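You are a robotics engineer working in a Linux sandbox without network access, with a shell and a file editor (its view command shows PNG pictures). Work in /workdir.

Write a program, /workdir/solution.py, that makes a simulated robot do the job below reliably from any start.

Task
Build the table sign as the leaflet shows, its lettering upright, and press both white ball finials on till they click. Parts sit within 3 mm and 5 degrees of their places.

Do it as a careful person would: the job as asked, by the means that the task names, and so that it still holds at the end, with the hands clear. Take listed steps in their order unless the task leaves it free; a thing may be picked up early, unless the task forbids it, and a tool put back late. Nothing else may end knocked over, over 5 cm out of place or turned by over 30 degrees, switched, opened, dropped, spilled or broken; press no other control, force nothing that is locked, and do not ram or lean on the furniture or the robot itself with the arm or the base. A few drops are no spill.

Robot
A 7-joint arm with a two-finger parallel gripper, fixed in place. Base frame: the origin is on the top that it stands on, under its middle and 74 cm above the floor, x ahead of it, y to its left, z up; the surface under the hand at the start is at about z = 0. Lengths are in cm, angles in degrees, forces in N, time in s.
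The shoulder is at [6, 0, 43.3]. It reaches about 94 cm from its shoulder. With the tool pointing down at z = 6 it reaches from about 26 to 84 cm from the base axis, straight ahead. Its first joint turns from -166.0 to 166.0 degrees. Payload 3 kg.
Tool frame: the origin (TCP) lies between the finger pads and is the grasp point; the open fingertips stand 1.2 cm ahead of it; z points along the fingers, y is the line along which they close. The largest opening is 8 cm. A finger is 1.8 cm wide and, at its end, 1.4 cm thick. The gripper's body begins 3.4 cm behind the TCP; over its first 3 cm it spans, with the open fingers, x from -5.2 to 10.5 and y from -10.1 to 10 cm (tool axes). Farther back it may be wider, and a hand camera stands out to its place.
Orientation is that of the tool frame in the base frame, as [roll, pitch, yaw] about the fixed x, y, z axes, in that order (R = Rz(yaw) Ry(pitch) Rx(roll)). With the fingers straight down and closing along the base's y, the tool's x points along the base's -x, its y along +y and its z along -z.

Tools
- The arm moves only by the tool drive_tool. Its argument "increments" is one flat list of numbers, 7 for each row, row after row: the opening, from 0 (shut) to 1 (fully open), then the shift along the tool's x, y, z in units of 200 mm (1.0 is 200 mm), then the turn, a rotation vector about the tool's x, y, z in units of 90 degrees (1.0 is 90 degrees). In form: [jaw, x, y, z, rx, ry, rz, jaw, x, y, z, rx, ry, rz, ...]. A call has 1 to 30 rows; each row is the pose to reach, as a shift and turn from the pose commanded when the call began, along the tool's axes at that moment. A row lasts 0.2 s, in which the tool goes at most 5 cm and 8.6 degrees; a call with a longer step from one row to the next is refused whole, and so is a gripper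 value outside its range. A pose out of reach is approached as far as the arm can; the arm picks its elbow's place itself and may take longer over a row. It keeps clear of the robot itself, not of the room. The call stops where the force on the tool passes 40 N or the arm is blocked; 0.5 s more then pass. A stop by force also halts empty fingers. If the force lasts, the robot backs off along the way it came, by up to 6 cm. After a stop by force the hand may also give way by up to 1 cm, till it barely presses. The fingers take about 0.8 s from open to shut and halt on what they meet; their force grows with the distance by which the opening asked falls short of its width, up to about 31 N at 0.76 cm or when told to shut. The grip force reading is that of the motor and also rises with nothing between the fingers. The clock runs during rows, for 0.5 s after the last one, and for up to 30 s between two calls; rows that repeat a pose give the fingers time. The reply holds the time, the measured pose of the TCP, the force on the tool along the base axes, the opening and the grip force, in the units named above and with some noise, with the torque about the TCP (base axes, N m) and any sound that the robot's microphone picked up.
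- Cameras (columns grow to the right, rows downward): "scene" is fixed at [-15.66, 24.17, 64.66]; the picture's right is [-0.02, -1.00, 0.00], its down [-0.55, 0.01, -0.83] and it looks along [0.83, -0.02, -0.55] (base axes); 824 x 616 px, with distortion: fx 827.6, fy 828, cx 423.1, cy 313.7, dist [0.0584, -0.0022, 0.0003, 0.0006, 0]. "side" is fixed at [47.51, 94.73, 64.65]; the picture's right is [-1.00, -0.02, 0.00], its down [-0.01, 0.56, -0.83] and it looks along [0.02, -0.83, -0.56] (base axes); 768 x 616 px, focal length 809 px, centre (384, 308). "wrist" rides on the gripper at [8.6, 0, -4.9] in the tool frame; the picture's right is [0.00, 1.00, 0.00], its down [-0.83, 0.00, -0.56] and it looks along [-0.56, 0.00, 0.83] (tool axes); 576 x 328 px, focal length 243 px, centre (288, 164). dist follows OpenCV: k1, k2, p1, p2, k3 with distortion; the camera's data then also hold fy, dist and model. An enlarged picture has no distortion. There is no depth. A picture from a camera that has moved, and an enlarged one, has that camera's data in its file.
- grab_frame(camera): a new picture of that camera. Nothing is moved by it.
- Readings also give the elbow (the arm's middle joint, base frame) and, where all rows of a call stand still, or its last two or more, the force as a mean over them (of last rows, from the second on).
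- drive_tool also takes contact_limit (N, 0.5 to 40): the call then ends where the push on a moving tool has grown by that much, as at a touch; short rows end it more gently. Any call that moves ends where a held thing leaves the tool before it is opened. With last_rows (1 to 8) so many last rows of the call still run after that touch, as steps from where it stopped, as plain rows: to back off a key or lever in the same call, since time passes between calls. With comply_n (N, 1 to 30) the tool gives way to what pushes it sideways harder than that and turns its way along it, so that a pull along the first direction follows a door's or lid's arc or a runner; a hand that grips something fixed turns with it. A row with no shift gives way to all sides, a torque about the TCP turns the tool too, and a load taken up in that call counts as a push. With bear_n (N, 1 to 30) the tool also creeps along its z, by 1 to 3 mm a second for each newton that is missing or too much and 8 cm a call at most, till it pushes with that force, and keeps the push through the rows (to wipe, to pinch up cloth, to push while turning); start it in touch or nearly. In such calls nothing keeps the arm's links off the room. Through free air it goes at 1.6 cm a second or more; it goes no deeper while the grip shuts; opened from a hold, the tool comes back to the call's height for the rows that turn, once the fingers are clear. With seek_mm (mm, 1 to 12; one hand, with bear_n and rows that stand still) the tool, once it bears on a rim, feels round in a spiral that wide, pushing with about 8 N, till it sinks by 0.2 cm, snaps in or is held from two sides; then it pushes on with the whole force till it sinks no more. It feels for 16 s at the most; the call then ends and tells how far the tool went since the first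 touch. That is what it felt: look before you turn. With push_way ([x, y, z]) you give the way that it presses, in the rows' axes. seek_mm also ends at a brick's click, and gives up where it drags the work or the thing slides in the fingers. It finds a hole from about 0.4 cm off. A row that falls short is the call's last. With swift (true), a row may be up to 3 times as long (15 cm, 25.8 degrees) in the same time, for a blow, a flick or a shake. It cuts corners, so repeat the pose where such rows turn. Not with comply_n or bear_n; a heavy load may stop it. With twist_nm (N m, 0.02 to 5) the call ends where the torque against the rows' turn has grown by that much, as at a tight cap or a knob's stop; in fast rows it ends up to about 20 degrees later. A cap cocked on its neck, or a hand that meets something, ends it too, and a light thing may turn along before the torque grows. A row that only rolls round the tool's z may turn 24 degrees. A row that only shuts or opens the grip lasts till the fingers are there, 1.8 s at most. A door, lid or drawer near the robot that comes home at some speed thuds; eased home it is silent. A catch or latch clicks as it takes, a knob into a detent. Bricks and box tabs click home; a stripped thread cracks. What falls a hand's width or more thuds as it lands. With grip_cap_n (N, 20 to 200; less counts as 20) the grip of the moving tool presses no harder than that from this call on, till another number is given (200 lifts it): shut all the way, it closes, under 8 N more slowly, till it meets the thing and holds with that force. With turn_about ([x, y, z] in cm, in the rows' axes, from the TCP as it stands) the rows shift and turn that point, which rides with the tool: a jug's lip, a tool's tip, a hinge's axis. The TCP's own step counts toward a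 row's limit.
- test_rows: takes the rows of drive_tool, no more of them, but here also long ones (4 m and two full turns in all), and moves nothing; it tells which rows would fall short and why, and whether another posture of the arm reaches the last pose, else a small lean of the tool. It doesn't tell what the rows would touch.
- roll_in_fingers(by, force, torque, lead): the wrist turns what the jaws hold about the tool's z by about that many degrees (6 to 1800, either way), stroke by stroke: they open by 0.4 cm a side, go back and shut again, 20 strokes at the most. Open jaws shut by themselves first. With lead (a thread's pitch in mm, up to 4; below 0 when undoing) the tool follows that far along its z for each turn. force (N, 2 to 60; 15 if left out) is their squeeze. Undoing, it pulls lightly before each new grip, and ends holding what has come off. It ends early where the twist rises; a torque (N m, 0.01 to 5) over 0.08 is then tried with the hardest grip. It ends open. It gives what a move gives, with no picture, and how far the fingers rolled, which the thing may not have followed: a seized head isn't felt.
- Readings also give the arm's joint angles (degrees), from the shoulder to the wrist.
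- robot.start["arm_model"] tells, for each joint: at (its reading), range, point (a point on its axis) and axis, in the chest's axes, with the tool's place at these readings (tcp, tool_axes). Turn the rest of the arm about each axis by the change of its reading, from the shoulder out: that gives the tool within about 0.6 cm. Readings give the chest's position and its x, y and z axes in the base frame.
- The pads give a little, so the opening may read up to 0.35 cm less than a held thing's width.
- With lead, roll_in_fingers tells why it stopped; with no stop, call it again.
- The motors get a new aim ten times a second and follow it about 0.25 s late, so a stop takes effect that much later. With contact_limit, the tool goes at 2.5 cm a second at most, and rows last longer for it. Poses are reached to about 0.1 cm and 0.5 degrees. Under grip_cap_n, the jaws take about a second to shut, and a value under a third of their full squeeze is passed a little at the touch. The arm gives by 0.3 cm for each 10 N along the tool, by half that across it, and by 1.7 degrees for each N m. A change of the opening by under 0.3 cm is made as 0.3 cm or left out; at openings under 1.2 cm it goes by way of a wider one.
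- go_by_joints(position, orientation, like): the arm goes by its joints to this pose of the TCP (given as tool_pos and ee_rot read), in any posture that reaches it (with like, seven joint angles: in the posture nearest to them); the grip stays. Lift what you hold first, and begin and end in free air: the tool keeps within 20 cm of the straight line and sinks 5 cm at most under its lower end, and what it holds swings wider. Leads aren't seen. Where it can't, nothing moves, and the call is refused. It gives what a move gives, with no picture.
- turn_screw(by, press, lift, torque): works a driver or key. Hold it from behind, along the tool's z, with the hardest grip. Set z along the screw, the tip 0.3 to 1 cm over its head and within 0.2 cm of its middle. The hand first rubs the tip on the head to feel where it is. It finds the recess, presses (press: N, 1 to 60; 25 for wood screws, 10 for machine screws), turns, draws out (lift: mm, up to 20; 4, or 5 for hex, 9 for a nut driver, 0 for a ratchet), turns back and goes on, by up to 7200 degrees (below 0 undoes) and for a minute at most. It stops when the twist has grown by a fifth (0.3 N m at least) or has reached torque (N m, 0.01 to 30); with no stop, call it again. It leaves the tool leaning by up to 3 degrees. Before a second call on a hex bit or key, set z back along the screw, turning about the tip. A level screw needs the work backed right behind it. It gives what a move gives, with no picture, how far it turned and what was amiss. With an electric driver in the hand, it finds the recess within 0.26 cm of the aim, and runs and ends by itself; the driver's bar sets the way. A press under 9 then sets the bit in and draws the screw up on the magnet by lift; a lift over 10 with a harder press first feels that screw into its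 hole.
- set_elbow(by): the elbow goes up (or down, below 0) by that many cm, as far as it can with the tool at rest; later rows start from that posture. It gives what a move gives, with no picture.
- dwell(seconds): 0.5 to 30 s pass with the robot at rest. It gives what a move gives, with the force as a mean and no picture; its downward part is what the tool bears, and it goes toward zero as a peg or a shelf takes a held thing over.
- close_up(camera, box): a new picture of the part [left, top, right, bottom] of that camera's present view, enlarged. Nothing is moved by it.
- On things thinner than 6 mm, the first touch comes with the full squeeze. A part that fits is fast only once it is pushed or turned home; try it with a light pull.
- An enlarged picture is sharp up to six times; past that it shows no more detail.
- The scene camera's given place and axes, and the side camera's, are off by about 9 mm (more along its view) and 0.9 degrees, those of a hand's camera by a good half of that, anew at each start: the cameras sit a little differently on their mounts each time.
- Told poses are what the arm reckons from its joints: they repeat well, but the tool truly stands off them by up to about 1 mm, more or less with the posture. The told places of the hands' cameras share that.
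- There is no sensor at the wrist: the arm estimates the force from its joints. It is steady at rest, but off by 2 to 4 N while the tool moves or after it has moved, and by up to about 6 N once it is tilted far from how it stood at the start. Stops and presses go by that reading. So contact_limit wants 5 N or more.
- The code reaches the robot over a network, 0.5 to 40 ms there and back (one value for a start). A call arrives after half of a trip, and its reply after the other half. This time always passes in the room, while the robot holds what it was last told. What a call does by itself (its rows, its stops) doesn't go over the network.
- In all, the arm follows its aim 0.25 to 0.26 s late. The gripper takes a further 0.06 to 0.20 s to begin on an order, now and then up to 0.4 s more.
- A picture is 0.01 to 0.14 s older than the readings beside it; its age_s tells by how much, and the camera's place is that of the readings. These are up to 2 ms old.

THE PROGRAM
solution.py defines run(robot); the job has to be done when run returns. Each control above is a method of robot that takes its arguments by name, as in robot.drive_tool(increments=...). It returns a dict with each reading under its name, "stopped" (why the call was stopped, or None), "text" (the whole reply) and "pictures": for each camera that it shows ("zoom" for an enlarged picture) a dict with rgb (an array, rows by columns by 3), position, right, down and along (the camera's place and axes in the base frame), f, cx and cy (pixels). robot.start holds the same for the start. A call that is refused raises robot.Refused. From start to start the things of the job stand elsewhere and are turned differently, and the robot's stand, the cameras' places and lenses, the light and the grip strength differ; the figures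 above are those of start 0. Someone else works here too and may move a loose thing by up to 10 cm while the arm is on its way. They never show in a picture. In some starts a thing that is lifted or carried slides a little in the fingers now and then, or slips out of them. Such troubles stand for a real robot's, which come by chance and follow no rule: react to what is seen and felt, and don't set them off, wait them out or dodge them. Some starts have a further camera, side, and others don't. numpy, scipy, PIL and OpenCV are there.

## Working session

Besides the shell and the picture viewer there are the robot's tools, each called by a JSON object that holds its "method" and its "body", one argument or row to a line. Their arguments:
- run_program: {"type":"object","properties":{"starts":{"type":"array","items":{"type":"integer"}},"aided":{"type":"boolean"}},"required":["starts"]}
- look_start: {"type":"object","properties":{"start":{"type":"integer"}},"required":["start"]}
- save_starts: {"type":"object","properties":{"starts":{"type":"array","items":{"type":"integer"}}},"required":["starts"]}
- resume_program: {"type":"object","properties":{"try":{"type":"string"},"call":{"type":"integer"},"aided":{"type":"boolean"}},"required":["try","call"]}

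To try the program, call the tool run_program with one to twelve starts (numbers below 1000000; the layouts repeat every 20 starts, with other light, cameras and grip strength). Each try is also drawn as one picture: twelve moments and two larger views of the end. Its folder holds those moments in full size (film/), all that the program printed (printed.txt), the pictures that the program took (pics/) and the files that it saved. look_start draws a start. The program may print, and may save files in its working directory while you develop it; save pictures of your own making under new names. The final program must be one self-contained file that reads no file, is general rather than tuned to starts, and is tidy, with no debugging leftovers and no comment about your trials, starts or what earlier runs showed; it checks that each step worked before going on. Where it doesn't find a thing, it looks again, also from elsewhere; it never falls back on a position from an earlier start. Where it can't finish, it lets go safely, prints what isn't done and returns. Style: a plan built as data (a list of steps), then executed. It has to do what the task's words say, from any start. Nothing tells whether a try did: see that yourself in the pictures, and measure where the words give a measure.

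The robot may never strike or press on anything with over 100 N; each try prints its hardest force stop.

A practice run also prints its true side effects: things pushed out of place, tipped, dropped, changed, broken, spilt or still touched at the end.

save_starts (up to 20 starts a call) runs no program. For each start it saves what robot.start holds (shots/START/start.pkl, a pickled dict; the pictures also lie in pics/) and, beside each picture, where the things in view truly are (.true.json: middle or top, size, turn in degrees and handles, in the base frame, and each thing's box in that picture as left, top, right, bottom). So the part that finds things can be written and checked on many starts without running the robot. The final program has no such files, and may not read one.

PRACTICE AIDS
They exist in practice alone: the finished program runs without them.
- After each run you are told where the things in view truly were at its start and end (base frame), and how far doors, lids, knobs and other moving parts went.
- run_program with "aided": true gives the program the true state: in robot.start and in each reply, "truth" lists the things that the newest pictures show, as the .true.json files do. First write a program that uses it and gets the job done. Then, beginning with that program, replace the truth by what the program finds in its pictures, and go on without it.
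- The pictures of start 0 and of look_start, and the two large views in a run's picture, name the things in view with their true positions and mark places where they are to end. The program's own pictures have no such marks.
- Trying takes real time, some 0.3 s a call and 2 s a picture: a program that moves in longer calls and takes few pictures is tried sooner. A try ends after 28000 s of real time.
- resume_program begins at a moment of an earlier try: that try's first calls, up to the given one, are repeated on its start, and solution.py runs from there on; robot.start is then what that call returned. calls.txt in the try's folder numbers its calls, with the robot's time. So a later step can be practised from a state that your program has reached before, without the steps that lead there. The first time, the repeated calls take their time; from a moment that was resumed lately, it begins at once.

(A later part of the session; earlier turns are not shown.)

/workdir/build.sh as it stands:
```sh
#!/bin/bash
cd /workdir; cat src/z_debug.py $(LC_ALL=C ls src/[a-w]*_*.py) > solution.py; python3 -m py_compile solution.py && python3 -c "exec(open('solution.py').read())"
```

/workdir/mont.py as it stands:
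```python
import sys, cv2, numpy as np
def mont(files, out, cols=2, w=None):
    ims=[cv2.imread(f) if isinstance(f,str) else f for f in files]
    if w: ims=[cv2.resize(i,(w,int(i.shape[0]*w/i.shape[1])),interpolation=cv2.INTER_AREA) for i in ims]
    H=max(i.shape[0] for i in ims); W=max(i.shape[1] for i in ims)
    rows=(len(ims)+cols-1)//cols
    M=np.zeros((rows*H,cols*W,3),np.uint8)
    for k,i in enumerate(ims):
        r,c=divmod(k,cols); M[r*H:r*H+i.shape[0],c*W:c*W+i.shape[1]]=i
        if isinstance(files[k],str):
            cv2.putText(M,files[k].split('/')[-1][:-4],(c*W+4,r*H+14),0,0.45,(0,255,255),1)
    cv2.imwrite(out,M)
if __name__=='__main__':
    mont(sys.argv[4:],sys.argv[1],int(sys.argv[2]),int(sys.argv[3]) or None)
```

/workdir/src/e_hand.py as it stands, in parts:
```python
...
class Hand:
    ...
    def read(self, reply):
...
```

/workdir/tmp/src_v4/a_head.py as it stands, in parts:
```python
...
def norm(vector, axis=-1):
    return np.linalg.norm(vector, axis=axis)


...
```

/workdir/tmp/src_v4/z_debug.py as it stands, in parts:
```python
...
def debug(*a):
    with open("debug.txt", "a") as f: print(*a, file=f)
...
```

```bash
cd /workdir; cat dbg.sh sh.sh ev.py lv.py res.py; ./build.sh; ls runs/029_start215; grep -v '^   t' runs/029_start215/debug.txt | tail -70 | cut -c1-220
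```

```text
#!/bin/bash
grep -v '^   t.*\] $' runs/$1/debug.txt | grep -v '^route' | sed "s/the force on the tool changed by as much as was asked; the commanded pose now lies on the row's line, as far along as the tool got/contact/" | cut -c1-${2:-220}
#!/bin/bash
./dbg.sh $1 ${2:-170} | grep -E "DROPPED|EXAMINED|set aside|free spot|TROUBLE|left the tool|thud|stopped" | grep -v "as much as\|contact" | sed 's/\(TROUBLE[^[]*\).*/\1/' | awk '!s[$0]++ || /TROUBLE/' | head -${3:-20}
import sys,glob,re,ast,numpy as np
for d in sorted(glob.glob(f'runs/{sys.argv[1]}_start*')):
    print('##',d[5:])
    last=None
    for l in open(d+'/debug.txt'):
        if l.startswith('=====') and '[(' in l:
            T=ast.literal_eval(l[l.index('[('):]); step=l[6:l.index('[(')]
            if last:
                for t in T:
                    same=[u for u in last if u[0]==t[0]]
                    if same and t[1][2]<3 and min(np.linalg.norm(np.subtract(t[1],u[1])) for u in same)>0.25 and len(same)>=sum(u[0]==t[0] for u in T): print('  moved before',step,t,same)
            last=T
        m=re.match(r"fit \['(\w+)'\] held q ([\d.]+) \[(.*?)\] \[(.*?)\]",l)
        if m:
            dd=np.array(m[3].split(),float); t=np.array(m[4].split(),float)
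            if abs(dd).max()>0.25 or abs(t).max()>1.5 or float(m[2])<0.68: print('  ',l.strip()[:110])
        if l.startswith(('LOST','TROUBLE','NOT SEEN')): print('  ',l.strip()[:int(sys.argv[2]) if len(sys.argv)>2 else 90])
        if 'left the tool' in l or 'thud' in l or 'out of reach' in l or 'passe' in l: print('  ',l.strip()[:200])
import sys,pickle,cv2,numpy as np
from mont import mont
L=pickle.load(open(f'runs/{sys.argv[1]}/log.pkl','rb'))
idx=eval(sys.argv[2]); 
mont([cv2.convertScaleAbs(L[i]['picture']['rgb'][...,::-1].copy(),alpha=1.3) for i in idx],'tmp/m.png',int(sys.argv[3]) if len(sys.argv)>3 else 2,int(sys.argv[4]) if len(sys.argv)>4 else None)
print(len(L))
"""res.py RUN tail.py : builds a solution that restores the builder's state of that run"""
import sys,pickle,base64,zlib,os,numpy as np
run=sys.argv[1]
st=pickle.load(open(f'runs/{run}/state.pkl','rb'))
k=int(run.split('start')[1])
s=pickle.load(open('shots/0/start.pkl','rb'))
st['start']={a:s[a] for a in ('arm_model','chest axes','chest position')}
os.system('./build.sh')
with open('solution.py','a') as f:
    f.write('\nimport pickle,base64\nSTATE=pickle.loads(base64.b64decode(%r))\n'%base64.b64encode(pickle.dumps(st)))
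    f.write('''
SH=dict(plinth=PLINTH,mast=MAST,foot=FOOT,rack=RACK,easel=EASEL,post=POST,board=BOARD,finial=BALL,leaflet=LEAFLET)
def restore(robot):
    start_debug(robot)
    robot.start.update(STATE['start'])
    robot.start['pictures']={c:robot.grab_frame(camera=c)['pictures'][c] for c in ('wrist','scene')}
    b=Builder(robot)
    def mkp(n,f,m,h):
        p=Part(n,SH[n],f); p.mounted,p.home=m,h; return p
    b.space.parts=[mkp(*p) for p in STATE['parts']]; b.missing=[mkp(*p) for p in STATE['missing']]
    b.space.sites=list(STATE['sites']); b.eyes.mount=STATE['mount']; b.eyes.seat=STATE['seat']; b.bearing=STATE['bearing']
    b.hand.set_opening(8)
    b.overviews=list(itertools.islice(b.tour(),2))
    return b
''')
    f.write(open(sys.argv[2]).read())
calls.txt
debug.txt
film
film.png
log.pkl
pics
printed.txt
solution.py
fit ['finial']  q 0.69 [-0.    0.01 -0.  ] [ 0. -0.  0.] -> ([-0.48, 43.87, 0.84], [-66.6, 56.0, 82.2]) n61 L76
fit ['finial']  q 0.61 [ 0.  0. -0.] [ 0.4 -0.6 -0. ] -> ([-0.48, 43.86, 0.84], [-66.7, 55.3, 81.9]) n221 L76
fit ['finial']  q 0.61 [-0. -0.  0.] [-0. -0.  0.] -> ([-0.1, 45.38, 0.38], [57.1, 22.1, -125.8]) n58 L76
fit ['finial']  q 0.95 [-0.02  0.01 -0.  ] [0. 0. 0.] -> ([-0.12, 45.39, 0.38], [57.1, 22.1, -125.8]) n56 L76
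fit ['finial']  q 0.66 [ 0.06  0.03 -0.  ] [-0.  0.  0.] -> ([-0.05, 45.41, 0.38], [57.1, 22.1, -125.8]) n56 L76
fit ['finial']  q 0.74 [ 0.   -0.01 -0.  ] [-0.8 -0.3  0.2] -> ([-0.1, 45.37, 0.38], [56.9, 21.1, -125.4]) n171 L76
fit ['finial']  q 0.83 [ 0.01  0.   -0.  ] [ 0.  0. -0.] -> ([-0.61, 44.85, 0.04], [-0.4, -1.8, 0.6]) n61 L76
fit ['finial']  q 0.91 [ 0.01  0.01 -0.  ] [ 0. -0.  0.] -> ([-0.62, 44.86, 0.04], [-0.4, -1.8, 0.6]) n57 L76
fit ['finial']  q 0.96 [-0.05 -0.04 -0.  ] [-0.  0. -0.] -> ([-0.67, 44.81, 0.04], [-0.4, -1.8, 0.6]) n57 L76
fit ['finial']  q 0.90 [ 0.   -0.01 -0.  ] [-0.3 -0.2  0. ] -> ([-0.62, 44.85, 0.04], [-0.7, -2.0, 0.6]) n175 L76
EXAMINED finial q 0.90 [-0.66 44.86  1.18] lean 2 [(78, 34), (48, 50), (2, 80)] 
best grip finial 7.9 ([0.0, 0.0, 1.69], [166.5, -44.6, 29.4])
route level 20 lack -0.3 gap 2.3 [[101.0, 34.0, -1.0, 131.0, -29.0, 32.0, -22.0]]
fit ['finial']  q 0.06 [-0.    0.02  0.  ] [ 0. -0. -0.] -> ([-0.66, 44.88, 0.0], [0.0, -0.0, -0.0]) n56 L77
TROUBLE the finial is not where it was seen  
route level 20 lack -0.6 gap 3.1 [[98.0, -9.0, 0.0, 128.0, -0.0, 83.0, -0.0]]
spot finial ([-5.25, 37.25, 0.0], [0.0, 0.0, 0.0]) 0.75
fit ['finial']  q 0.96 [ 0.23 -0.09 -0.  ] [-0. -0.  0.] -> ([-5.02, 37.16, -0.0], [-0.0, -0.0, 0.0]) n47 L79
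route level 20 lack -0.3 gap 2.4 [[97.0, 14.0, 0.0, 119.0, 2.0, 52.0, -164.0]]
route level 20 lack -0.3 gap 2.3 [[103.0, -27.0, -0.0, 170.0, -3.0, 43.0, -15.0]]
route level 20 lack -1.5 gap 4.0 [[104.0, -7.0, 0.0, 155.0, 33.0, 39.0, 57.0]]
fit ['finial']  q 0.89 [ 0.1   0.06 -0.  ] [-0. -0.  0.] -> ([-4.91, 37.22, 0.04], [-0.0, -0.0, 0.0]) n61 L82
fit ['finial']  q 0.78 [ 0.01 -0.04 -0.  ] [ 0.  0. -0.] -> ([-5.0, 37.12, 0.04], [0.0, 0.0, -0.0]) n57 L82
fit ['finial']  q 0.80 [-0.02  0.04 -0.  ] [ 0. -0.  0.] -> ([-5.04, 37.2, 0.04], [0.0, -0.0, 0.0]) n54 L82
fit ['finial']  q 0.72 [-0.01  0.01 -0.  ] [-0.  0. -0.] -> ([-5.14, 36.32, 0.44], [-36.5, 41.5, 75.2]) n52 L82
fit ['finial']  q 0.61 [ 0.    0.02 -0.  ] [-0. -0.  0.] -> ([-5.13, 36.34, 0.44], [-36.5, 41.5, 75.2]) n54 L82
fit ['finial']  q 0.76 [ 0.01 -0.01 -0.  ] [ 0. -0.  0.] -> ([-5.13, 36.3, 0.44], [-36.5, 41.5, 75.2]) n58 L82
fit ['finial']  q 0.70 [ 0.01 -0.01  0.  ] [-0.4 -0.3  0.7] -> ([-5.12, 36.31, 0.44], [-37.3, 41.4, 75.7]) n166 L82
fit ['finial']  q 0.65 [-0.  0. -0.] [ 0.  0. -0.] -> ([-4.96, 36.35, 0.39], [-37.5, 38.0, 93.3]) n53 L82
fit ['finial']  q 0.64 [-0.   -0.01 -0.  ] [ 0. -0.  0.] -> ([-4.96, 36.34, 0.39], [-37.5, 38.0, 93.3]) n54 L82
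fit ['finial']  q 0.82 [-0.  0. -0.] [-0.  0. -0.] -> ([-4.96, 36.35, 0.39], [-37.5, 38.0, 93.3]) n60 L82
fit ['finial']  q 0.70 [-0.02  0.01 -0.02] [ 1.1  1.  -0.6] -> ([-4.98, 36.36, 0.37], [-35.7, 37.9, 93.4]) n168 L82
fit ['finial']  q 0.90 [ 0.   -0.01 -0.  ] [-0.  0.  0.] -> ([-4.98, 37.16, 0.04], [0.5, -1.6, -0.9]) n61 L82
fit ['finial']  q 0.79 [-0.   -0.02 -0.  ] [ 0.  0. -0.] -> ([-4.99, 37.15, 0.04], [0.5, -1.6, -0.9]) n57 L82
fit ['finial']  q 0.83 [ 0.    0.01 -0.  ] [ 0. -0. -0.] -> ([-4.99, 37.18, 0.04], [0.5, -1.6, -0.9]) n53 L82
fit ['finial']  q 0.83 [ 0.  0. -0.] [ 0.1 -0.2 -0.1] -> ([-4.98, 37.17, 0.04], [0.6, -1.8, -1.0]) n172 L82
EXAMINED finial q 0.83 [-5.02 37.16  1.19] lean 2 [(51, 42), (46, 43), (2, 66)] 
best grip finial 8.6 ([0.0, 0.0, 1.69], [157.2, -65.1, 27.7])
route level 20 lack -0.3 gap 1.8 [[108.0, 30.0, -0.0, 141.0, -19.0, 29.0, -9.0]]
fit ['finial']  q 0.89 [ 0.05 -0.   -0.01] [ 0.  0. -0.] -> ([-4.97, 37.16, -0.01], [0.0, 0.0, -0.0]) n56 L83
fit ['finial'] held q 0.97 [-0.02 -0.    0.02] [ 0.  -0.1  0. ] -> ([-4.97, 37.15, 5.0], [-0.3, 0.4, 0.3]) n42 L84
TRUTH 
route level 20 lack -0.3 gap 1.9 [[68.0, 13.0, 0.0, 138.0, 36.0, 35.0, 57.0]]
fit ['finial'] held q 0.89 [-0. -0. -0.] [-0.  -0.1 -0. ] -> ([21.09, 46.09, 19.95], [-0.3, -0.6, -154.6]) n42 L85
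TRUTH 
fit ['foot', 'post', 'post', 'board', 'finial']  q 0.74 [ 0.   -0.03  0.01] [ 0.   0.  -0.5] -> ([14.05, 46.65, 0.02], [0.0, -0.0, 175.1]) n584 L86
TRUTH 
fit ['finial'] held q 0.78 [ 0.01 -0.   -0.01] [ 0. -0.  0.] -> ([21.1, 46.03, 17.21], [0.1, 0.1, -154.5]) n42 L87
TRUTH 
fit ['foot', 'post', 'post', 'board', 'finial']  q 0.73 [0.02 0.02 0.  ] [ 0.  0. -0.] -> ([14.07, 46.67, 0.03], [0.0, -0.0, 175.0]) n472 L88
TRUTH 
fit ['post']  q 0.95 [-0.    0.13  0.  ] [ 0.   0.  -0.4] -> ([20.64, 46.19, 1.3], [0.0, 0.0, -5.3]) n133 L89
lower to 1.6 free True left [0.03 0.02 1.6 ] [-0.1  0.1 -0.3]
lower to 1.25 free True left [-0.06 -0.04  1.29] [-0.1  0.1 -0.2]
lower to -0.8 free False left [0.02 0.08 0.16] [-0.1  0.1 -0.2]
lower to -1.3411152120315357 free True left [ 0.08  0.08 -0.52] [-0.3  0.2 -0.2]
fit ['finial']  q 0.93 [ 0.04 -0.   -0.01] [-0. -0.  0.] -> ([21.17, 46.14, 14.9], [-0.0, 0.0, -155.3]) n56 L90
TRUTH 
===== have the second finial click home 
===== check the finished sign 
route level 20 lack -0.6 gap 3.1 [[80.0, 14.0, 0.0, 119.0, 0.0, 53.0, -180.0]]
route level 20 lack -9.9 gap 12.4 [[80.0, -17.0, 0.0, 161.0, -0.0, 30.0, 0.0]]
route level 20 lack -8.6 gap 11.1 [[69.0, 3.0, 0.0, 136.0, 8.0, 44.0, -117.0]]
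fit ['foot']  q 0.98 [-0.09 -0.04 -0.04] [-0.3 -0.   0.4] -> ([13.99, 46.63, -0.01], [-0.1, 0.4, 175.5]) n385 L93
fit ['post']  q 0.92 [ 0.07 -0.11  0.02] [-0.2 -0.   1.3] -> ([7.4, 47.11, 1.37], [-0.1, 0.3, 177.3]) n513 L93
fit ['post']  q 0.81 [-0.07 -0.05  0.06] [-0.1  0.1  2.1] -> ([20.56, 46.13, 1.37], [-0.1, 0.1, -3.2]) n562 L93
fit ['board']  q 0.84 [-0.01 -0.07 -0.07] [0.  0.2 0.1] -> ([14.08, 46.65, 9.16], [0.0, 0.2, -4.6]) n832 L93
fit ['finial']  q 0.88 [ 0.04 -0.05  0.02] [ 0.  -0.1  0. ] -> ([6.86, 47.19, 14.97], [0.0, -0.1, -34.0]) n161 L93
fit ['finial']  q 0.85 [-0.04 -0.02  0.06] [ 0. -0. -0.] -> ([21.13, 46.12, 14.96], [0.0, 0.0, -155.4]) n169 L93
===== end 
```

```bash
cd /workdir; cat runs/029_start215/printed.txt | tail -30 | cut -c1-260; echo ------; cat runs/029_start225/printed.txt | tail -30 | cut -c1-260
```

```text
Setback while trying to put the second finial on: the foot is not where it was seen.
Setback while trying to put the second finial on: the finial is not where it was seen.
The sign is built.
------
Setback while trying to stand the first post in the foot: the post does not come up.
Setback while trying to stand the first post in the foot: the hand has no room to move the post.
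Setback while trying to stand the first post in the foot: the hand has no room to move the post.
Setback while trying to stand the first post in the foot: the hand has no room to move the post.
Setback while trying to stand the first post in the foot: the post is not in the fingers.
Setback while trying to stand the first post in the foot: the post is not in the fingers.
The sign is built.
```

```bash
cd /workdir; ./dbg.sh 029_start215 200 | grep -n "TROUBLE\|=====" ; ./dbg.sh 029_start215 200 | awk '/===== put the second finial/{f=1} f{print; n++} n>26{exit}'
```

```text
17:===== find the finials 
22:===== keep the finials within reach 
25:===== stand the first post in the foot 
49:===== stand the second post in the foot 
73:===== slide the board down the grooves 
102:===== put the first finial on 
124:===== have the first finial click home 
125:===== put the second finial on 
138:TROUBLE the foot is not where it was seen  
159:TROUBLE the finial is not where it was seen  
199:===== have the second finial click home 
200:===== check the finished sign 
207:===== end 
===== put the second finial on 
best grip finial 4.7 ([0.0, 0.0, 1.69], [166.5, -44.6, 29.4])
fit ['finial']  q 0.89 [ 0.09 -0.04 -0.01] [ 0.  0. -0.] -> ([-0.63, 44.95, -0.01], [0.0, 0.0, 0.0]) n56 L66
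fit ['finial'] held q 0.96 [-0.02 -0.    0.02] [ 0.  -0.1  0. ] -> ([-0.64, 45.01, 4.95], [0.0, 0.1, -0.1]) n42 L67
TRUTH 
fit ['finial'] held q 0.85 [-0. -0. -0.] [-0.  -0.1 -0. ] -> ([21.12, 46.05, 19.87], [0.3, 0.1, -154.5]) n42 L68
TRUTH 
fit ['foot', 'post', 'post', 'board', 'finial']  q 0.62 [-0.06  0.04 -0.  ] [ 0.  -0.   0.1] -> ([14.05, 46.68, 0.01], [0.0, 0.0, 175.5]) n441 L69
TRUTH 
fit ['finial'] held q 0.93 [-0. -0. -0.] [ 0.  -0.1 -0. ] -> ([21.13, 46.11, 17.22], [-0.2, -0.2, -154.5]) n42 L70
TRUTH 
fit ['foot', 'post', 'post', 'board', 'finial']  q 0.57 [ 0.01 -0.02 -0.  ] [0.  0.  0.2] -> ([14.06, 46.66, 0.01], [0.0, -0.0, 175.7]) n384 L71
TRUTH 
TROUBLE the foot is not where it was seen  
spot finial ([-0.75, 45.0, 0.0], [0.0, 0.0, 0.0]) 0.77
fit ['finial']  q 0.86 [ 0.1  -0.14 -0.  ] [0. 0. 0.] -> ([-0.65, 44.86, -0.0], [0.0, 0.0, 0.0]) n53 L73
fit ['finial']  q 0.83 [ 0.06 -0.02 -0.  ] [ 0.  0. -0.] -> ([-0.59, 44.84, 0.04], [0.0, 0.0, -0.0]) n61 L76
fit ['finial']  q 0.89 [-0.01  0.02 -0.  ] [ 0. -0.  0.] -> ([-0.66, 44.88, 0.04], [0.0, -0.0, 0.0]) n57 L76
fit ['finial']  q 0.95 [ 0.06  0.05 -0.  ] [-0. -0.  0.] -> ([-0.59, 44.91, 0.04], [-0.0, -0.0, 0.0]) n57 L76
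fit ['finial']  q 0.56 [-0.01  0.    0.  ] [-0. -0.  0.] -> ([-0.49, 43.86, 0.85], [-66.6, 56.0, 82.2]) n58 L76
fit ['finial']  q 0.57 [ 0.01 -0.01  0.  ] [ 0.  0. -0.] -> ([-0.47, 43.85, 0.85], [-66.6, 56.0, 82.2]) n102 L76
fit ['finial']  q 0.69 [-0.    0.01 -0.  ] [ 0. -0.  0.] -> ([-0.48, 43.87, 0.84], [-66.6, 56.0, 82.2]) n61 L76
fit ['finial']  q 0.61 [ 0.  0. -0.] [ 0.4 -0.6 -0. ] -> ([-0.48, 43.86, 0.84], [-66.7, 55.3, 81.9]) n221 L76
fit ['finial']  q 0.61 [-0. -0.  0.] [-0. -0.  0.] -> ([-0.1, 45.38, 0.38], [57.1, 22.1, -125.8]) n58 L76
fit ['finial']  q 0.95 [-0.02  0.01 -0.  ] [0. 0. 0.] -> ([-0.12, 45.39, 0.38], [57.1, 22.1, -125.8]) n56 L76
fit ['finial']  q 0.66 [ 0.06  0.03 -0.  ] [-0.  0.  0.] -> ([-0.05, 45.41, 0.38], [57.1, 22.1, -125.8]) n56 L76
fit ['finial']  q 0.74 [ 0.   -0.01 -0.  ] [-0.8 -0.3  0.2] -> ([-0.1, 45.37, 0.38], [56.9, 21.1, -125.4]) n171 L76
```

```bash
cd /workdir; ./dbg.sh 029_start225 260 | awk '/===== stand the first/{f=1} f{print} /===== stand the second/{exit}' | grep -v "^fit \['post'\]  q\|^TRUTH" | head -60
```

```text
===== stand the first post in the foot 
best grip post 4.9 ([0.0, 0.0, 12.1], [179.3, 0.0, 15.7])
   t 104.8 p [20.35, 77.52, 17.89] F [0.6, -0.9, 3.0] w 0.44 q [80, 64, 2, 56, -14, 59, -92] ['stopped in row 6: the held thing left the tool; the commanded pose is now the measured one']
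TROUBLE the post does not come up  
   t 115.8 p [20.38, 77.55, 17.9] F [-0.2, -0.9, 1.2] w 0.44 q [80, 64, 2, 56, -14, 60, -92] ["stopped in row 6: contact"]
EXAMINED post q 0.26 [18.28 78.06  7.71] lean 3 [(3, -129)] 
EXAMINED post q 0.95 [12.25 77.14  2.36] lean 103 [(77, 370), (103, 483), (103, 540)] 
free spot [-2. 40.  0.] 14.470649492002185 0.9479166666666666
TROUBLE the hand has no room to move the post  
free spot [-2. 40.  0.] 14.470649492002185 0.9479166666666666
TROUBLE the hand has no room to move the post  
free spot [-2. 40.  0.] 14.470649492002185 0.9479166666666666
TROUBLE the hand has no room to move the post  
free spot [-2. 40.  0.] 14.470649492002185 0.9479166666666666
set aside 39 pick slant 13 handle 8.1 put slant 90 lean 103 -> 0
fit ['post'] held q 0.97 [ 0.   -0.01 -0.04] [0.  0.  0.1] -> ([19.22, 78.01, 9.05], [5.2, -103.0, 6.7]) n246 L27
   t 294.2 p [11.34, 76.89, 21.33] F [-0.4, -0.1, 0.2] w 0.0 q [104, 59, -25, 64, 10, 59, 78] ['stopped in row 5: the held thing left the tool; the commanded pose is now the measured one']
TROUBLE the post is not in the fingers  
EXAMINED post q 0.13 [12.25 79.17  1.74] lean 98 [(98, -366)] 
EXAMINED post q 0.89 [12.59 79.9   2.01] lean 102 [(78, 357), (102, 492), (102, 514)] 
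free spot [14. 37.  0.] 11.391462856318379 1.0
set aside 112 pick slant 10 handle 6.1 put slant 20 lean 102 -> 90
fit ['post'] held q 0.85 [-0.07  0.02 -0.12] [-0.2  0.4  0.1] -> ([18.63, 76.25, 8.79], [-88.2, -57.3, 37.8]) n214 L40
BY JOINTS [ 38. -25.  58. 158.  42.  43.  61.] [ 92. -15.   0. 160.  11.  35.  83.]
EXAMINED post q 0.93 [14.07 37.17  0.74] lean 90 [(90, 598)] 
free spot [14. 37.  0.] 11.391462856318379 1.0
set aside 24 pick slant 0 handle 12.1 put slant 90 lean 90 -> 0
BY JOINTS [ 111.   -8.  -34.  167.  -14.   20. -149.] [  60.   -7.   23.  167.    7.   20. -164.]
fit ['post'] held q 0.99 [-0.11 -0.02 -0.03] [-0.1 -0.1 -0.1] -> ([17.78, 43.52, 5.85], [-30.7, -110.0, 110.6]) n130 L46
BY JOINTS [  84.   31.  -12.  156.  -41.   -8. -125.] [ 103.   38.    2.  121.  -48.  105. -195.]
   t 565.4 p [11.68, 33.14, 17.04] F [-0.1, 0.2, 0.0] w 0.0 q [82, 4, -2, 166, -2, 10, -157] ['stopped: the held thing left the tool; the commanded pose is now the measured one']
TROUBLE the post is not in the fingers  
EXAMINED post q 0.42 [12.81 35.89  0.51] lean 90 [(90, -36)] 
BY JOINTS [ 94. -35. -52. 164. -31.  44. -70.] [ 49. -24.   0. 166.  10.  39. -98.]
EXAMINED post q 0.94 [11.36 34.97  0.96] lean 90 [(90, 388), (90, 529), (90, 601)] 
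free spot [ 1. 38.  0.] 13.716664303142077 1.0
set aside 35 pick slant 0 handle 10.1 put slant 90 lean 90 -> 0
BY JOINTS [ 62.  -7.  25. 167.  10.  20.  33.] [106.  -7. -25. 167.  -9.  20.  45.]
fit ['post'] held q 0.94 [-0.    0.   -0.01] [ 0.   0.1 -0. ] -> ([16.66, 39.97, 6.01], [35.0, -84.9, 35.1]) n251 L58
BY JOINTS [ 80.  31.  11. 158.  32. -11.  13.] [ 71.  39.   2. 119.  44. 105.  16.]
   t 762.4 p [1.14, 37.8, 10.13] F [-2.3, -1.0, 1.3] w 1.77 q [69, 56, 4, 109, 42, 98, 12] ["stopped in row 21: contact"]
BY JOINTS [  61.   10.   38.  128.   -8.   50. -176.] [  99.    8.   -0.  128.   -0.   50. -181.]
EXAMINED post q 0.88 [ 0.83 37.56  7.22] lean 0 [(0, 427)] 
best grip post 11.6 ([-0.0, 0.0, 12.1], [177.3, 0.0, 31.3])
fit ['post'] held q 0.93 [-0.11 -0.06 -0.  ] [0.3 0.  0.1] -> ([0.87, 37.62, 4.83], [-0.1, 0.1, 29.9]) n307 L66
fit ['post'] held q 0.93 [ 0.01  0.01 -0.01] [-0.1  0.1 -0. ] -> ([21.09, 60.78, 20.01], [-0.1, -0.5, 36.8]) n307 L69
fit ['foot']  q 1.00 [-0.05  0.3   0.  ] [ 0.  -0.  -0.1] -> ([15.56, 57.1, 0.01], [0.0, -0.0, 36.4]) n143 L70
fit ['post'] held q 0.93 [ 0.03  0.01 -0.03] [-0.   0.2 -0. ] -> ([20.83, 61.05, 4.57], [0.2, -0.1, 36.2]) n302 L73
fit ['foot']  q 0.99 [-0.03 -0.04 -0.  ] [ 0. -0.  0.] -> ([15.53, 57.06, 0.01], [0.0, -0.0, 36.4]) n98 L74
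lower to 2.4 free True left [ 0.02 -0.02  2.4 ] [-0.3 -0.2 -0.2]
lower to 2.05 free True left [-0.   -0.    2.12] [-0.3 -0.2 -0.2]
   t 868.4 p [20.87, 61.16, 15.23] F [-0.3, -2.3, 0.8] w 1.77 q [80, 36, -4, 116, -39, 17, -104] ["stopped in row 6: contact"]
lower to 1.3 free False left [-0.02  0.09  1.74] [-0.3 -0.2 -0.2]
fit ['post'] held q 0.92 [-0.01  0.02  0.  ] [-0.1 -0.  -0.1] -> ([20.83, 60.94, 4.42], [0.1, 0.4, 36.7]) n298 L77
fit ['foot']  q 0.97 [ 0.04  0.   -0.  ] [ 0. -0.  0.] -> ([15.57, 57.06, 0.01], [0.0, -0.0, 36.4]) n97 L78
lower to 2.4 free True left [0.03 0.01 2.4 ] [ 0.2 -0.2 -0.1]
lower to 2.05 free True left [-0.08 -0.02  1.94] [ 0.1 -0.2 -0.1]
   t 878.3 p [20.94, 61.04, 15.21] F [-0.4, 0.2, 1.2] w 1.77 q [79, 36, -4, 116, -39, 16, -103] ["stopped in row 5: contact"]
lower to 1.3 free False left [-0.05  0.04  1.71] [ 0.2 -0.2 -0.2]
fit ['post'] held q 0.92 [-0.01  0.   -0.01] [-0.  -0.1  0. ] -> ([21.03, 60.95, 4.46], [-0.3, -0.2, 36.2]) n301 L81
```

```bash
cd /workdir; python3 lv.py 029_start215 "[68,70,85,87]" 2
```

```text
93
```

View /workdir/tmp/m.png

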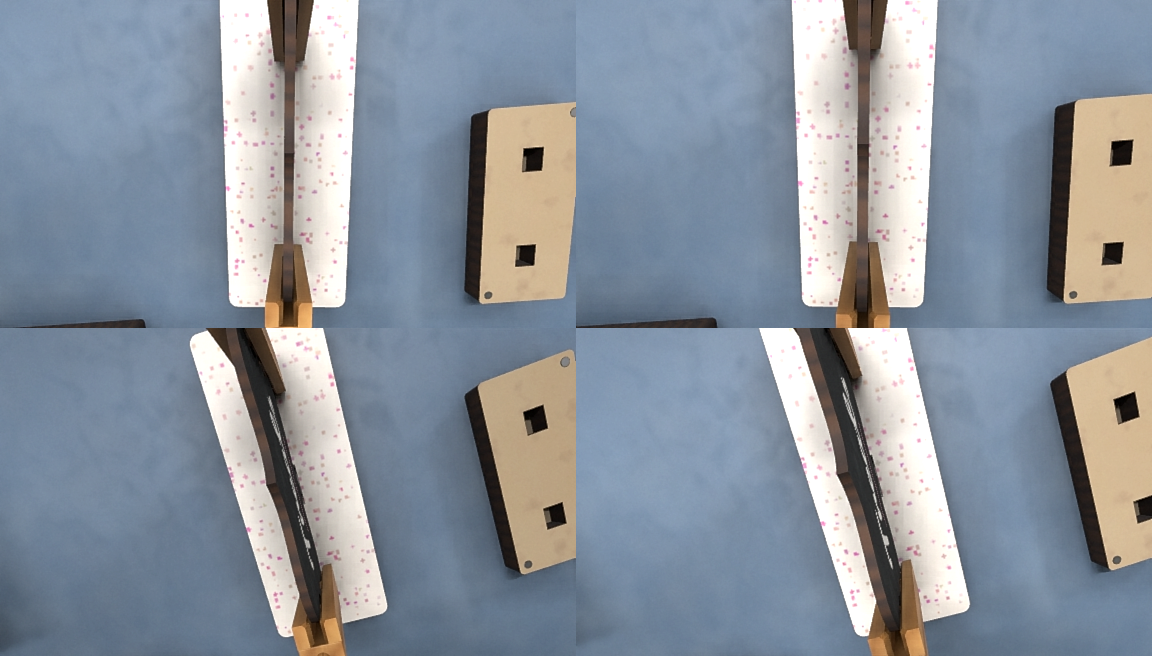

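```bash
cd /workdir; cat runs/02[1-9]_start*/debug.txt | grep "^fit \['foot'" | python3 -c "
import sys,re,collections,numpy as np
D=collections.defaultdict(list)
for l in sys.stdin:
    m=re.match(r\"fit \[(.*?)\]\s+q ([\d.]+)\",l); D[m[1]].append(float(m[2]))
for k,v in D.items(): print(k,len(v),np.sort(v)[:14], np.median(v))
"; ./dbg.sh 029_start225 260 | awk '/===== stand the first/{f=1} f{print} /===== stand the second/{exit}' | grep -v "^TRUTH" | tail -26
```

```text
'foot' 154 [0.7  0.77 0.78 0.81 0.81 0.82 0.83 0.84 0.84 0.85 0.86 0.88 0.89 0.9 ] 0.99
'foot', 'post' 90 [0.78 0.79 0.79 0.8  0.81 0.82 0.82 0.83 0.84 0.84 0.84 0.85 0.85 0.85] 0.95
'foot', 'post', 'post' 52 [0.78 0.79 0.81 0.85 0.86 0.86 0.86 0.87 0.87 0.87 0.87 0.87 0.88 0.88] 0.895
'foot', 'post', 'post', 'board' 51 [0.71 0.71 0.78 0.78 0.79 0.79 0.8  0.81 0.82 0.83 0.83 0.83 0.83 0.84] 0.88
'foot', 'post', 'post', 'board', 'finial' 50 [0.57 0.62 0.7  0.71 0.73 0.74 0.75 0.76 0.77 0.79 0.79 0.8  0.8  0.8 ] 0.84
'foot', 'post', 'board', 'post' 2 [0.85 0.89] 0.87
'foot', 'post', 'board', 'finial', 'post' 2 [0.82 0.88] 0.85
lower to 2.05 free True left [-0.   -0.    2.12] [-0.3 -0.2 -0.2]
   t 868.4 p [20.87, 61.16, 15.23] F [-0.3, -2.3, 0.8] w 1.77 q [80, 36, -4, 116, -39, 17, -104] ["stopped in row 6: contact"]
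lower to 1.3 free False left [-0.02  0.09  1.74] [-0.3 -0.2 -0.2]
fit ['post'] held q 0.92 [-0.01  0.02  0.  ] [-0.1 -0.  -0.1] -> ([20.83, 60.94, 4.42], [0.1, 0.4, 36.7]) n298 L77
fit ['foot']  q 0.97 [ 0.04  0.   -0.  ] [ 0. -0.  0.] -> ([15.57, 57.06, 0.01], [0.0, -0.0, 36.4]) n97 L78
lower to 2.4 free True left [0.03 0.01 2.4 ] [ 0.2 -0.2 -0.1]
lower to 2.05 free True left [-0.08 -0.02  1.94] [ 0.1 -0.2 -0.1]
   t 878.3 p [20.94, 61.04, 15.21] F [-0.4, 0.2, 1.2] w 1.77 q [79, 36, -4, 116, -39, 16, -103] ["stopped in row 5: contact"]
lower to 1.3 free False left [-0.05  0.04  1.71] [ 0.2 -0.2 -0.2]
fit ['post'] held q 0.92 [-0.01  0.   -0.01] [-0.  -0.1  0. ] -> ([21.03, 60.95, 4.46], [-0.3, -0.2, 36.2]) n301 L81
fit ['foot']  q 0.98 [-0.01 -0.02  0.  ] [ 0. -0. -0.] -> ([15.56, 57.04, 0.01], [0.0, -0.0, 36.4]) n96 L82
lower to 2.4 free True left [-0.07  0.07  2.4 ] [ 0.2 -0.1  0.3]
lower to 2.05 free True left [ 0.05 -0.07  2.1 ] [ 0.2 -0.1  0.3]
   t 888.5 p [21.04, 61.14, 15.2] F [-1.6, -1.7, 0.5] w 1.77 q [78, 36, -4, 116, -40, 16, -104] ["stopped in row 6: contact"]
lower to 1.3 free False left [-0.01  0.11  1.71] [ 0.2 -0.1  0.3]
fit ['post'] held q 0.92 [-0.01  0.01 -0.  ] [-0. -0. -0.] -> ([21.02, 60.83, 4.45], [-0.4, -0.2, 36.2]) n301 L85
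fit ['foot']  q 0.97 [-0.02 -0.01  0.  ] [ 0. -0.  0.] -> ([15.54, 57.03, 0.01], [0.0, -0.0, 36.4]) n93 L86
lower to 2.4 free True left [0.02 0.05 2.45] [ 0.1  0.5 -0.2]
lower to 2.05 free True left [-0.04 -0.02  1.99] [ 0.1  0.5 -0.1]
lower to 1.3 free True left [-0.06 -0.01  1.26] [ 0.1  0.4 -0.1]
   t 900.4 p [21.05, 61.09, 13.41] F [-0.1, -1.7, 1.8] w 1.77 q [79, 39, -4, 115, -41, 15, -102] ["stopped in row 7: contact"]
lower to -0.8 free False left [ 0.11  0.1  -0.08] [ 0.1  0.2 -0.1]
   t 902.8 p [21.03, 61.11, 13.41] F [0.9, -0.9, 0.4] w 1.77 q [79, 39, -4, 115, -41, 15, -102] ["stopped in row 9: contact"]
lower to -1.583104765937275 free False left [ 0.1   0.13 -0.08] [ 0.1  0.1 -0.1]
fit ['post']  q 0.89 [-0.01 -0.   -0.08] [0.  0.  0.1] -> ([20.88, 60.97, 1.33], [0.0, 0.0, 36.5]) n182 L87
===== stand the second post in the foot 
```

```bash
cd /workdir; for d in runs/028_start* runs/029_start*; do echo -n "$(basename $d): "; awk '/=====/{if(n)printf "%d ",n; n=0} /^lower to (2.4|11.6|1.6) /{n++} END{print ""}' $d/debug.txt; done
```

```text
028_start200: 1 1 1 1 1 
028_start201: 1 3 1 1 1 
028_start202: 1 1 1 1 1 
028_start203: 1 1 1 1 1 
028_start204: 1 1 1 1 1 
028_start205: 1 4 1 1 1 
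028_start206: 4 1 1 1 1 
028_start207: 1 1 1 1 1 
028_start208: 1 1 1 1 1 
028_start209: 1 1 1 1 1 
028_start210: 1 1 1 1 1 
028_start211: 1 
029_start212: 1 1 1 1 1 
029_start213: 1 1 1 1 1 
029_start214: 
029_start215: 1 1 1 1 1 
029_start216: 1 1 1 1 1 
029_start217: 4 1 1 1 1 
029_start218: 1 1 1 1 1 
029_start219: 1 2 1 1 1 
029_start222: 1 4 1 1 
029_start225: 4 3 1 1 1 
029_start228: 1 1 1 1 1 
029_start231: 4 2 1 1 1 
```

```bash
cd /workdir; cat > tmp/ins.py <<'E'
import glob,re,ast,numpy as np,sys
from scipy.spatial.transform import Rotation as R
for d in sorted(sum((glob.glob(f'runs/{p}_start*') for p in sys.argv[1:]),[])):
    L=open(d+'/debug.txt').read().split('\n')
    tries=[];grip=None;held=None;q=None
    for l in L:
        if l.startswith('best grip post'): grip=ast.literal_eval(l[l.index('('):]); tries=[]
        if l.startswith("fit ['post'] held"): held=ast.literal_eval(l[l.index('-> ')+3:l.rindex(' n')])
        if l.startswith('   t '): q=ast.literal_eval(l[l.index(' q [')+3:l.index(']',l.index(' q ['))+1])
        m=re.match(r'lower to ([-\d.]+) free (\w+) left \[(.*?)\]',l)
        if m and held and grip:
            h=float(m[1]); left=np.array(m[3].split(),float); yaw=held[1][2]
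            ls=R.from_euler('z',-yaw,degrees=True).apply(left)
            if h==2.4: tries.append([])
            if tries and h in(2.05,1.3,-0.8): tries[-1].append('%s(%+.2f %+.2f %.2f)'%('' if m[2]=='True' else '*',*ls))
        if l.startswith("fit ['post']  q") and tries and grip:
            G=R.from_rotvec(grip[1],degrees=True).as_matrix()
            if len(tries)>1:
                print(d[5:],'camera dir',G[:,0].round(2),'q',q)
                for t in tries: print('     ',*t)
            else: print(d[5:],'camera dir',G[:,0].round(2),*tries[0])
            grip=None
E
python3 tmp/ins.py 028 029
```

```text
028_start200 camera dir [-1.  0.  0.] (-0.02 -0.00 2.07) (+0.01 +0.02 1.29) *(+0.01 -0.01 -0.01)
028_start200 camera dir [ 0. -1. -0.] (-0.05 +0.06 2.08) (-0.03 +0.05 1.24) *(-0.04 +0.03 -0.05)
028_start201 camera dir [-1.  0.  0.] (-0.04 +0.00 2.08) (+0.00 -0.06 1.28) *(-0.01 -0.01 0.11)
028_start201 camera dir [ 0. -1. -0.] q [29, 21, 4, 131, -3, 28, -181]
      (-0.04 +0.02 2.00) *(-0.04 +0.01 1.72)
      (+0.03 +0.00 2.02) *(+0.02 -0.07 1.73)
      (-0.00 -0.04 2.02) (+0.01 +0.09 1.30) *(-0.02 +0.06 -0.10)
028_start202 camera dir [-0.98  0.    0.17] (-0.03 -0.00 2.06) (+0.05 +0.02 1.34) *(+0.06 +0.00 0.01)
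028_start202 camera dir [ 0.   -0.94  0.34] (+0.03 +0.04 2.05) (-0.05 +0.06 1.35) *(-0.07 +0.04 -0.06)
028_start203 camera dir [1. 0. 0.] (-0.03 -0.04 2.06) (-0.03 -0.03 1.34) *(-0.05 -0.02 -0.21)
028_start203 camera dir [-1.  0. -0.] (-0.00 -0.03 2.03) (-0.00 -0.01 1.33) *(+0.05 -0.02 -0.03)
028_start204 camera dir [-0.98  0.    0.17] (-0.05 +0.04 2.03) (+0.05 -0.01 1.25) *(+0.05 -0.05 -0.01)
028_start204 camera dir [0.98 0.   0.17] (+0.01 +0.04 2.09) (-0.07 +0.00 1.23) *(-0.05 +0.05 -0.10)
028_start205 camera dir [ 0.   -0.98 -0.17] (-0.02 +0.03 2.00) (+0.13 +0.06 1.38) *(+0.18 +0.07 -0.11)
028_start205 camera dir [0.   0.98 0.17] q [74, 24, 13, 124, -18, 42, -26]
      (-0.02 +0.00 2.06) *(+0.07 +0.04 1.71)
      (+0.01 -0.05 2.04) *(-0.00 +0.08 1.74)
      (-0.06 +0.01 2.08) *(-0.08 -0.06 1.75)
      (-0.04 -0.01 1.98) (-0.06 -0.04 1.43) *(-0.08 -0.04 -0.02)
028_start206 camera dir [ 0.98 -0.   -0.17] q [33, 18, 26, 137, -1, 33, -133]
      (-0.02 +0.02 2.11) *(+0.03 +0.04 1.59)
      (+0.04 -0.08 2.11) (+0.08 +0.02 1.60) *(-0.01 +0.04 1.52)
      (-0.01 -0.05 2.07) *(+0.08 +0.09 1.61)
      (+0.07 +0.01 2.06) (-0.07 +0.04 1.36) *(+0.05 +0.01 -0.17)
028_start206 camera dir [0.98 0.   0.17] (-0.01 -0.01 2.01) (-0.04 +0.01 1.30) *(-0.02 +0.06 -0.09)
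028_start207 camera dir [-1.  0.  0.] (+0.04 -0.03 2.03) (-0.00 +0.04 1.27) *(+0.02 +0.06 0.13)
028_start207 camera dir [ 0. -1. -0.] (-0.03 -0.05 2.11) (+0.07 +0.00 1.19) *(+0.04 -0.03 0.04)
028_start208 camera dir [-0.98  0.    0.17] (-0.04 -0.06 2.03) (+0.02 +0.01 1.29) *(+0.05 +0.02 -0.01)
028_start208 camera dir [ 0.   -0.98  0.17] (-0.02 +0.04 2.04) (+0.01 +0.01 1.26) *(-0.01 +0.05 -0.11)
028_start209 camera dir [-0.98  0.    0.17] (+0.07 -0.04 2.02) (+0.02 -0.01 1.37) *(+0.04 -0.03 -0.09)
028_start209 camera dir [ 0.   -0.98  0.17] (-0.06 +0.03 2.02) (+0.05 +0.08 1.34) *(+0.03 +0.05 -0.14)
028_start210 camera dir [ 0.   -0.98  0.17] (+0.00 +0.01 2.10) (-0.05 +0.03 1.26) *(-0.04 +0.04 -0.03)
028_start210 camera dir [ 0.   -0.98 -0.17] (-0.06 +0.01 2.08) (-0.02 +0.03 1.22) *(-0.02 -0.08 -0.02)
028_start211 camera dir [ 0.    0.98 -0.17] (-0.03 -0.01 2.11) (+0.00 -0.01 1.38) *(+0.06 -0.02 -0.07)
029_start212 camera dir [1. 0. 0.] (+0.03 +0.03 2.06) (-0.13 +0.08 1.31) *(-0.09 +0.05 -0.21)
029_start212 camera dir [-1.  0.  0.] (-0.06 +0.04 2.07) (+0.01 -0.06 1.25) *(+0.03 -0.04 -0.04)
029_start213 camera dir [-1.  0.  0.] (+0.03 +0.00 2.05) (+0.04 +0.02 1.33) *(+0.03 +0.00 -0.04)
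029_start213 camera dir [0.98 0.   0.17] (-0.10 -0.04 2.13) (-0.05 +0.03 1.35) *(-0.02 +0.02 -0.14)
029_start215 camera dir [ 0.98 -0.   -0.17] (+0.03 +0.06 2.10) (-0.02 +0.02 1.32) *(-0.06 +0.05 -0.08)
029_start215 camera dir [-0.98  0.    0.17] (-0.06 -0.02 2.04) (+0.04 -0.03 1.31) *(+0.00 -0.05 -0.03)
029_start216 camera dir [-1.  0.  0.] (+0.04 +0.04 2.08) (-0.04 +0.01 1.27) *(-0.01 +0.01 0.00)
029_start216 camera dir [1. 0. 0.] (+0.02 -0.03 2.02) (-0.02 -0.03 1.29) *(-0.01 -0.04 -0.08)
029_start217 camera dir [1. 0. 0.] q [76, 38, 17, 103, -16, 42, -164]
      (-0.01 -0.03 2.06) (+0.05 -0.02 1.68) *(-0.04 -0.04 1.63)
      (+0.01 -0.07 2.05) *(+0.10 +0.03 1.72)
      (-0.03 -0.02 2.13) *(-0.02 +0.03 1.72)
      (+0.04 -0.01 2.06) (-0.03 +0.03 1.27) *(+0.01 +0.06 -0.11)
029_start217 camera dir [1. 0. 0.] (-0.02 -0.05 2.08) (-0.10 +0.01 1.41) *(-0.14 -0.02 -0.14)
029_start218 camera dir [1. 0. 0.] (-0.05 -0.07 2.00) (-0.02 -0.03 1.31) *(+0.01 +0.01 -0.11)
029_start218 camera dir [0.98 0.   0.17] (-0.01 -0.04 2.08) (-0.08 -0.02 1.31) *(-0.10 -0.05 -0.17)
029_start219 camera dir [-0.98  0.    0.17] (-0.00 -0.04 2.01) (+0.06 +0.01 1.27) *(+0.10 -0.04 -0.02)
029_start219 camera dir [0.98 0.   0.17] q [67, 4, 12, 156, -15, 29, -28]
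      (+0.09 +0.06 2.11) *(+0.02 +0.05 1.71)
      (-0.06 +0.00 2.08) (-0.10 +0.00 1.27) *(-0.07 +0.03 -0.10)
029_start222 camera dir [-0.98  0.    0.17] (-0.07 -0.04 2.09) (+0.04 +0.03 1.31) *(+0.10 -0.01 -0.02)
029_start222 camera dir [ 0.   -0.94  0.34] q [-18, -1, -9, 163, 47, 28, 41]
      (+0.03 -0.01 2.09) *(+0.03 +0.01 1.72)
      (+0.00 +0.00 2.10) *(-0.06 -0.00 1.78)
      (+0.00 +0.02 2.15) *(+0.07 -0.01 1.80)
      (+0.01 +0.01 2.14) (+0.02 +0.10 1.32) *(-0.04 +0.00 0.00)
029_start225 camera dir [ 0.94 -0.    0.34] q [75, 30, 0, 118, -38, 20, -106]
      (+0.00 +0.00 2.12) *(+0.04 +0.08 1.74)
      (-0.08 +0.03 1.94) *(-0.02 +0.06 1.71)
      (-0.00 -0.09 2.10) *(+0.06 +0.09 1.71)
      (-0.04 +0.01 1.99) (-0.05 +0.03 1.26) *(+0.15 +0.02 -0.08)
029_start225 camera dir [0.   0.98 0.17] q [77, 23, 10, 125, -16, 41, -28]
      (-0.08 +0.03 2.11) *(-0.01 +0.01 1.74)
      (-0.01 +0.01 2.11) *(-0.03 -0.00 1.67)
      (-0.03 -0.03 2.01) (-0.01 -0.10 1.32) *(-0.02 -0.02 -0.04)
029_start228 camera dir [-0.98  0.    0.17] (+0.07 +0.03 2.14) (+0.11 +0.03 1.30) *(+0.10 -0.02 0.01)
029_start228 camera dir [ 0.   -0.98  0.17] (+0.02 -0.05 2.06) (-0.01 +0.06 1.30) *(-0.01 +0.07 -0.04)
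029_start231 camera dir [1. 0. 0.] q [95, 34, -5, 107, 6, 37, -28]
      (-0.01 +0.04 2.18) *(-0.09 +0.01 1.62)
      (+0.00 -0.02 2.05) *(+0.00 -0.01 1.66)
      (+0.03 +0.01 2.09) (+0.01 +0.03 1.67) *(-0.05 +0.04 1.66)
      (+0.03 +0.02 2.01) (-0.09 +0.01 1.31) *(-0.10 -0.08 -0.11)
029_start231 camera dir [-1.  0.  0.] q [98, 58, -4, 63, 4, 59, -22]
      (+0.04 +0.01 2.09) (-0.00 +0.02 1.73) *(-0.00 -0.01 1.68)
      (+0.02 +0.01 2.02) (+0.15 +0.01 1.41) *(+0.11 -0.03 -0.05)
```

```bash
cd /workdir; cat > tmp/ins2.py <<'E'
import glob,re,ast,numpy as np,sys
for d in sorted(glob.glob('runs/0*_start*')):
    try: L=open(d+'/debug.txt').read().split('\n')
    except: continue
    for l in L:
        if l.startswith('===== slide the board') and '[(' in l:
            T=ast.literal_eval(l[l.index('[('):])
            f=[t for t in T if 'foot' in t[0]]; P=[t for t in T if 'post' in t[0]]
            if f and len(P)==2:
                f=f[0]; a=np.radians(f[2]); Rm=np.array([[np.cos(a),np.sin(a)],[-np.sin(a),np.cos(a)]])
                print(d[5:],[(Rm@(np.subtract(p[1],f[1])[:2])).round(2).tolist()+[p[1][2],p[3]] for p in P], round(np.linalg.norm(np.subtract(P[0][1],P[1][1])),2))
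E
python3 tmp/ins2.py | tail -25; grep -h "^fit \['post'\]  q" runs/02[89]_start*/debug.txt | head -3
```

```text
018_start105 [[6.58, 0.04, 8.7, 0], [-6.66, 0.02, 8.7, 0]] 13.24
018_start107 [[6.64, 0.09, 8.7, 0], [-6.67, 0.04, 8.7, 0]] 13.31
018_start108 [[-6.67, 0.07, 8.7, 0], [6.67, -0.07, 8.7, 0]] 13.35
018_start111 [[-6.62, -0.0, 8.7, 0], [6.62, 0.0, 8.7, 0]] 13.24
018_start113 [[6.68, 0.04, 8.7, 0], [-6.68, -0.04, 8.7, 0]] 13.35
018_start114 [[-6.71, -0.01, 8.7, 0], [6.61, 0.04, 8.7, 0]] 13.32
018_start115 [[6.62, 0.08, 8.7, 0], [-6.72, -0.09, 8.7, 0]] 13.34
018_start116 [[6.69, -0.0, 8.7, 0], [-6.69, 0.0, 8.7, 0]] 13.37
018_start119 [[-6.6, -0.0, 8.7, 0], [6.69, -0.05, 8.7, 0]] 13.29
021_start102 [[-6.69, -0.0, 8.7, 0], [6.59, -0.03, 8.7, 0]] 13.28
021_start108 [[-6.67, 0.07, 8.7, 0], [6.67, -0.07, 8.7, 0]] 13.35
021_start114 [[6.58, -0.05, 8.7, 0], [-6.71, -0.01, 8.7, 0]] 13.29
021_start3 [[6.71, 0.05, 8.7, 0], [-6.61, 0.05, 8.7, 0]] 13.32
022_start0 [[-6.62, 0.01, 8.7, 0], [6.62, -0.01, 8.7, 0]] 13.24
022_start1 [[6.64, 0.0, 8.7, 0], [-6.62, -0.14, 8.7, 0]] 13.26
022_start10 [[6.7, -0.03, 8.7, 0], [-6.7, 0.03, 8.7, 0]] 13.41
022_start12 [[-6.72, -0.09, 8.7, 0], [6.63, -0.02, 8.7, 0]] 13.35
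022_start15 [[6.62, 0.08, 8.7, 0], [-6.63, 0.02, 8.7, 0]] 13.25
022_start2 [[-6.69, -0.0, 8.7, 0], [6.59, -0.03, 8.7, 0]] 13.28
022_start3 [[6.61, 0.05, 8.7, 0], [-6.61, 0.05, 8.7, 0]] 13.22
022_start5 [[-6.66, 0.02, 8.7, 0], [6.58, 0.04, 8.7, 0]] 13.24
022_start6 [[-6.63, -0.04, 8.7, 0], [6.65, 0.13, 8.7, 0]] 13.28
022_start7 [[6.64, 0.09, 8.7, 0], [-6.67, 0.04, 8.7, 0]] 13.31
022_start8 [[-6.67, 0.07, 8.7, 0], [6.58, -0.09, 8.7, 0]] 13.25
022_start9 [[6.61, 0.06, 8.7, 0], [-6.73, 0.02, 8.7, 0]] 13.34
fit ['post']  q 0.76 [ 0.03  0.01 -0.  ] [ 0.  -0.   0.1] -> ([73.83, 35.98, 0.7], [0.0, -0.0, 135.0]) n346 L7
fit ['post']  q 0.88 [ 0.03  0.02 -0.  ] [ 0.  -0.   0.1] -> ([73.84, 35.98, 0.7], [0.0, 0.0, -45.0]) n345 L7
fit ['post']  q 0.80 [ 0.02  0.01 -0.  ] [ 0.   0.  -0.2] -> ([69.31, 40.51, 0.7], [0.0, -0.0, 134.7]) n342 L7
```

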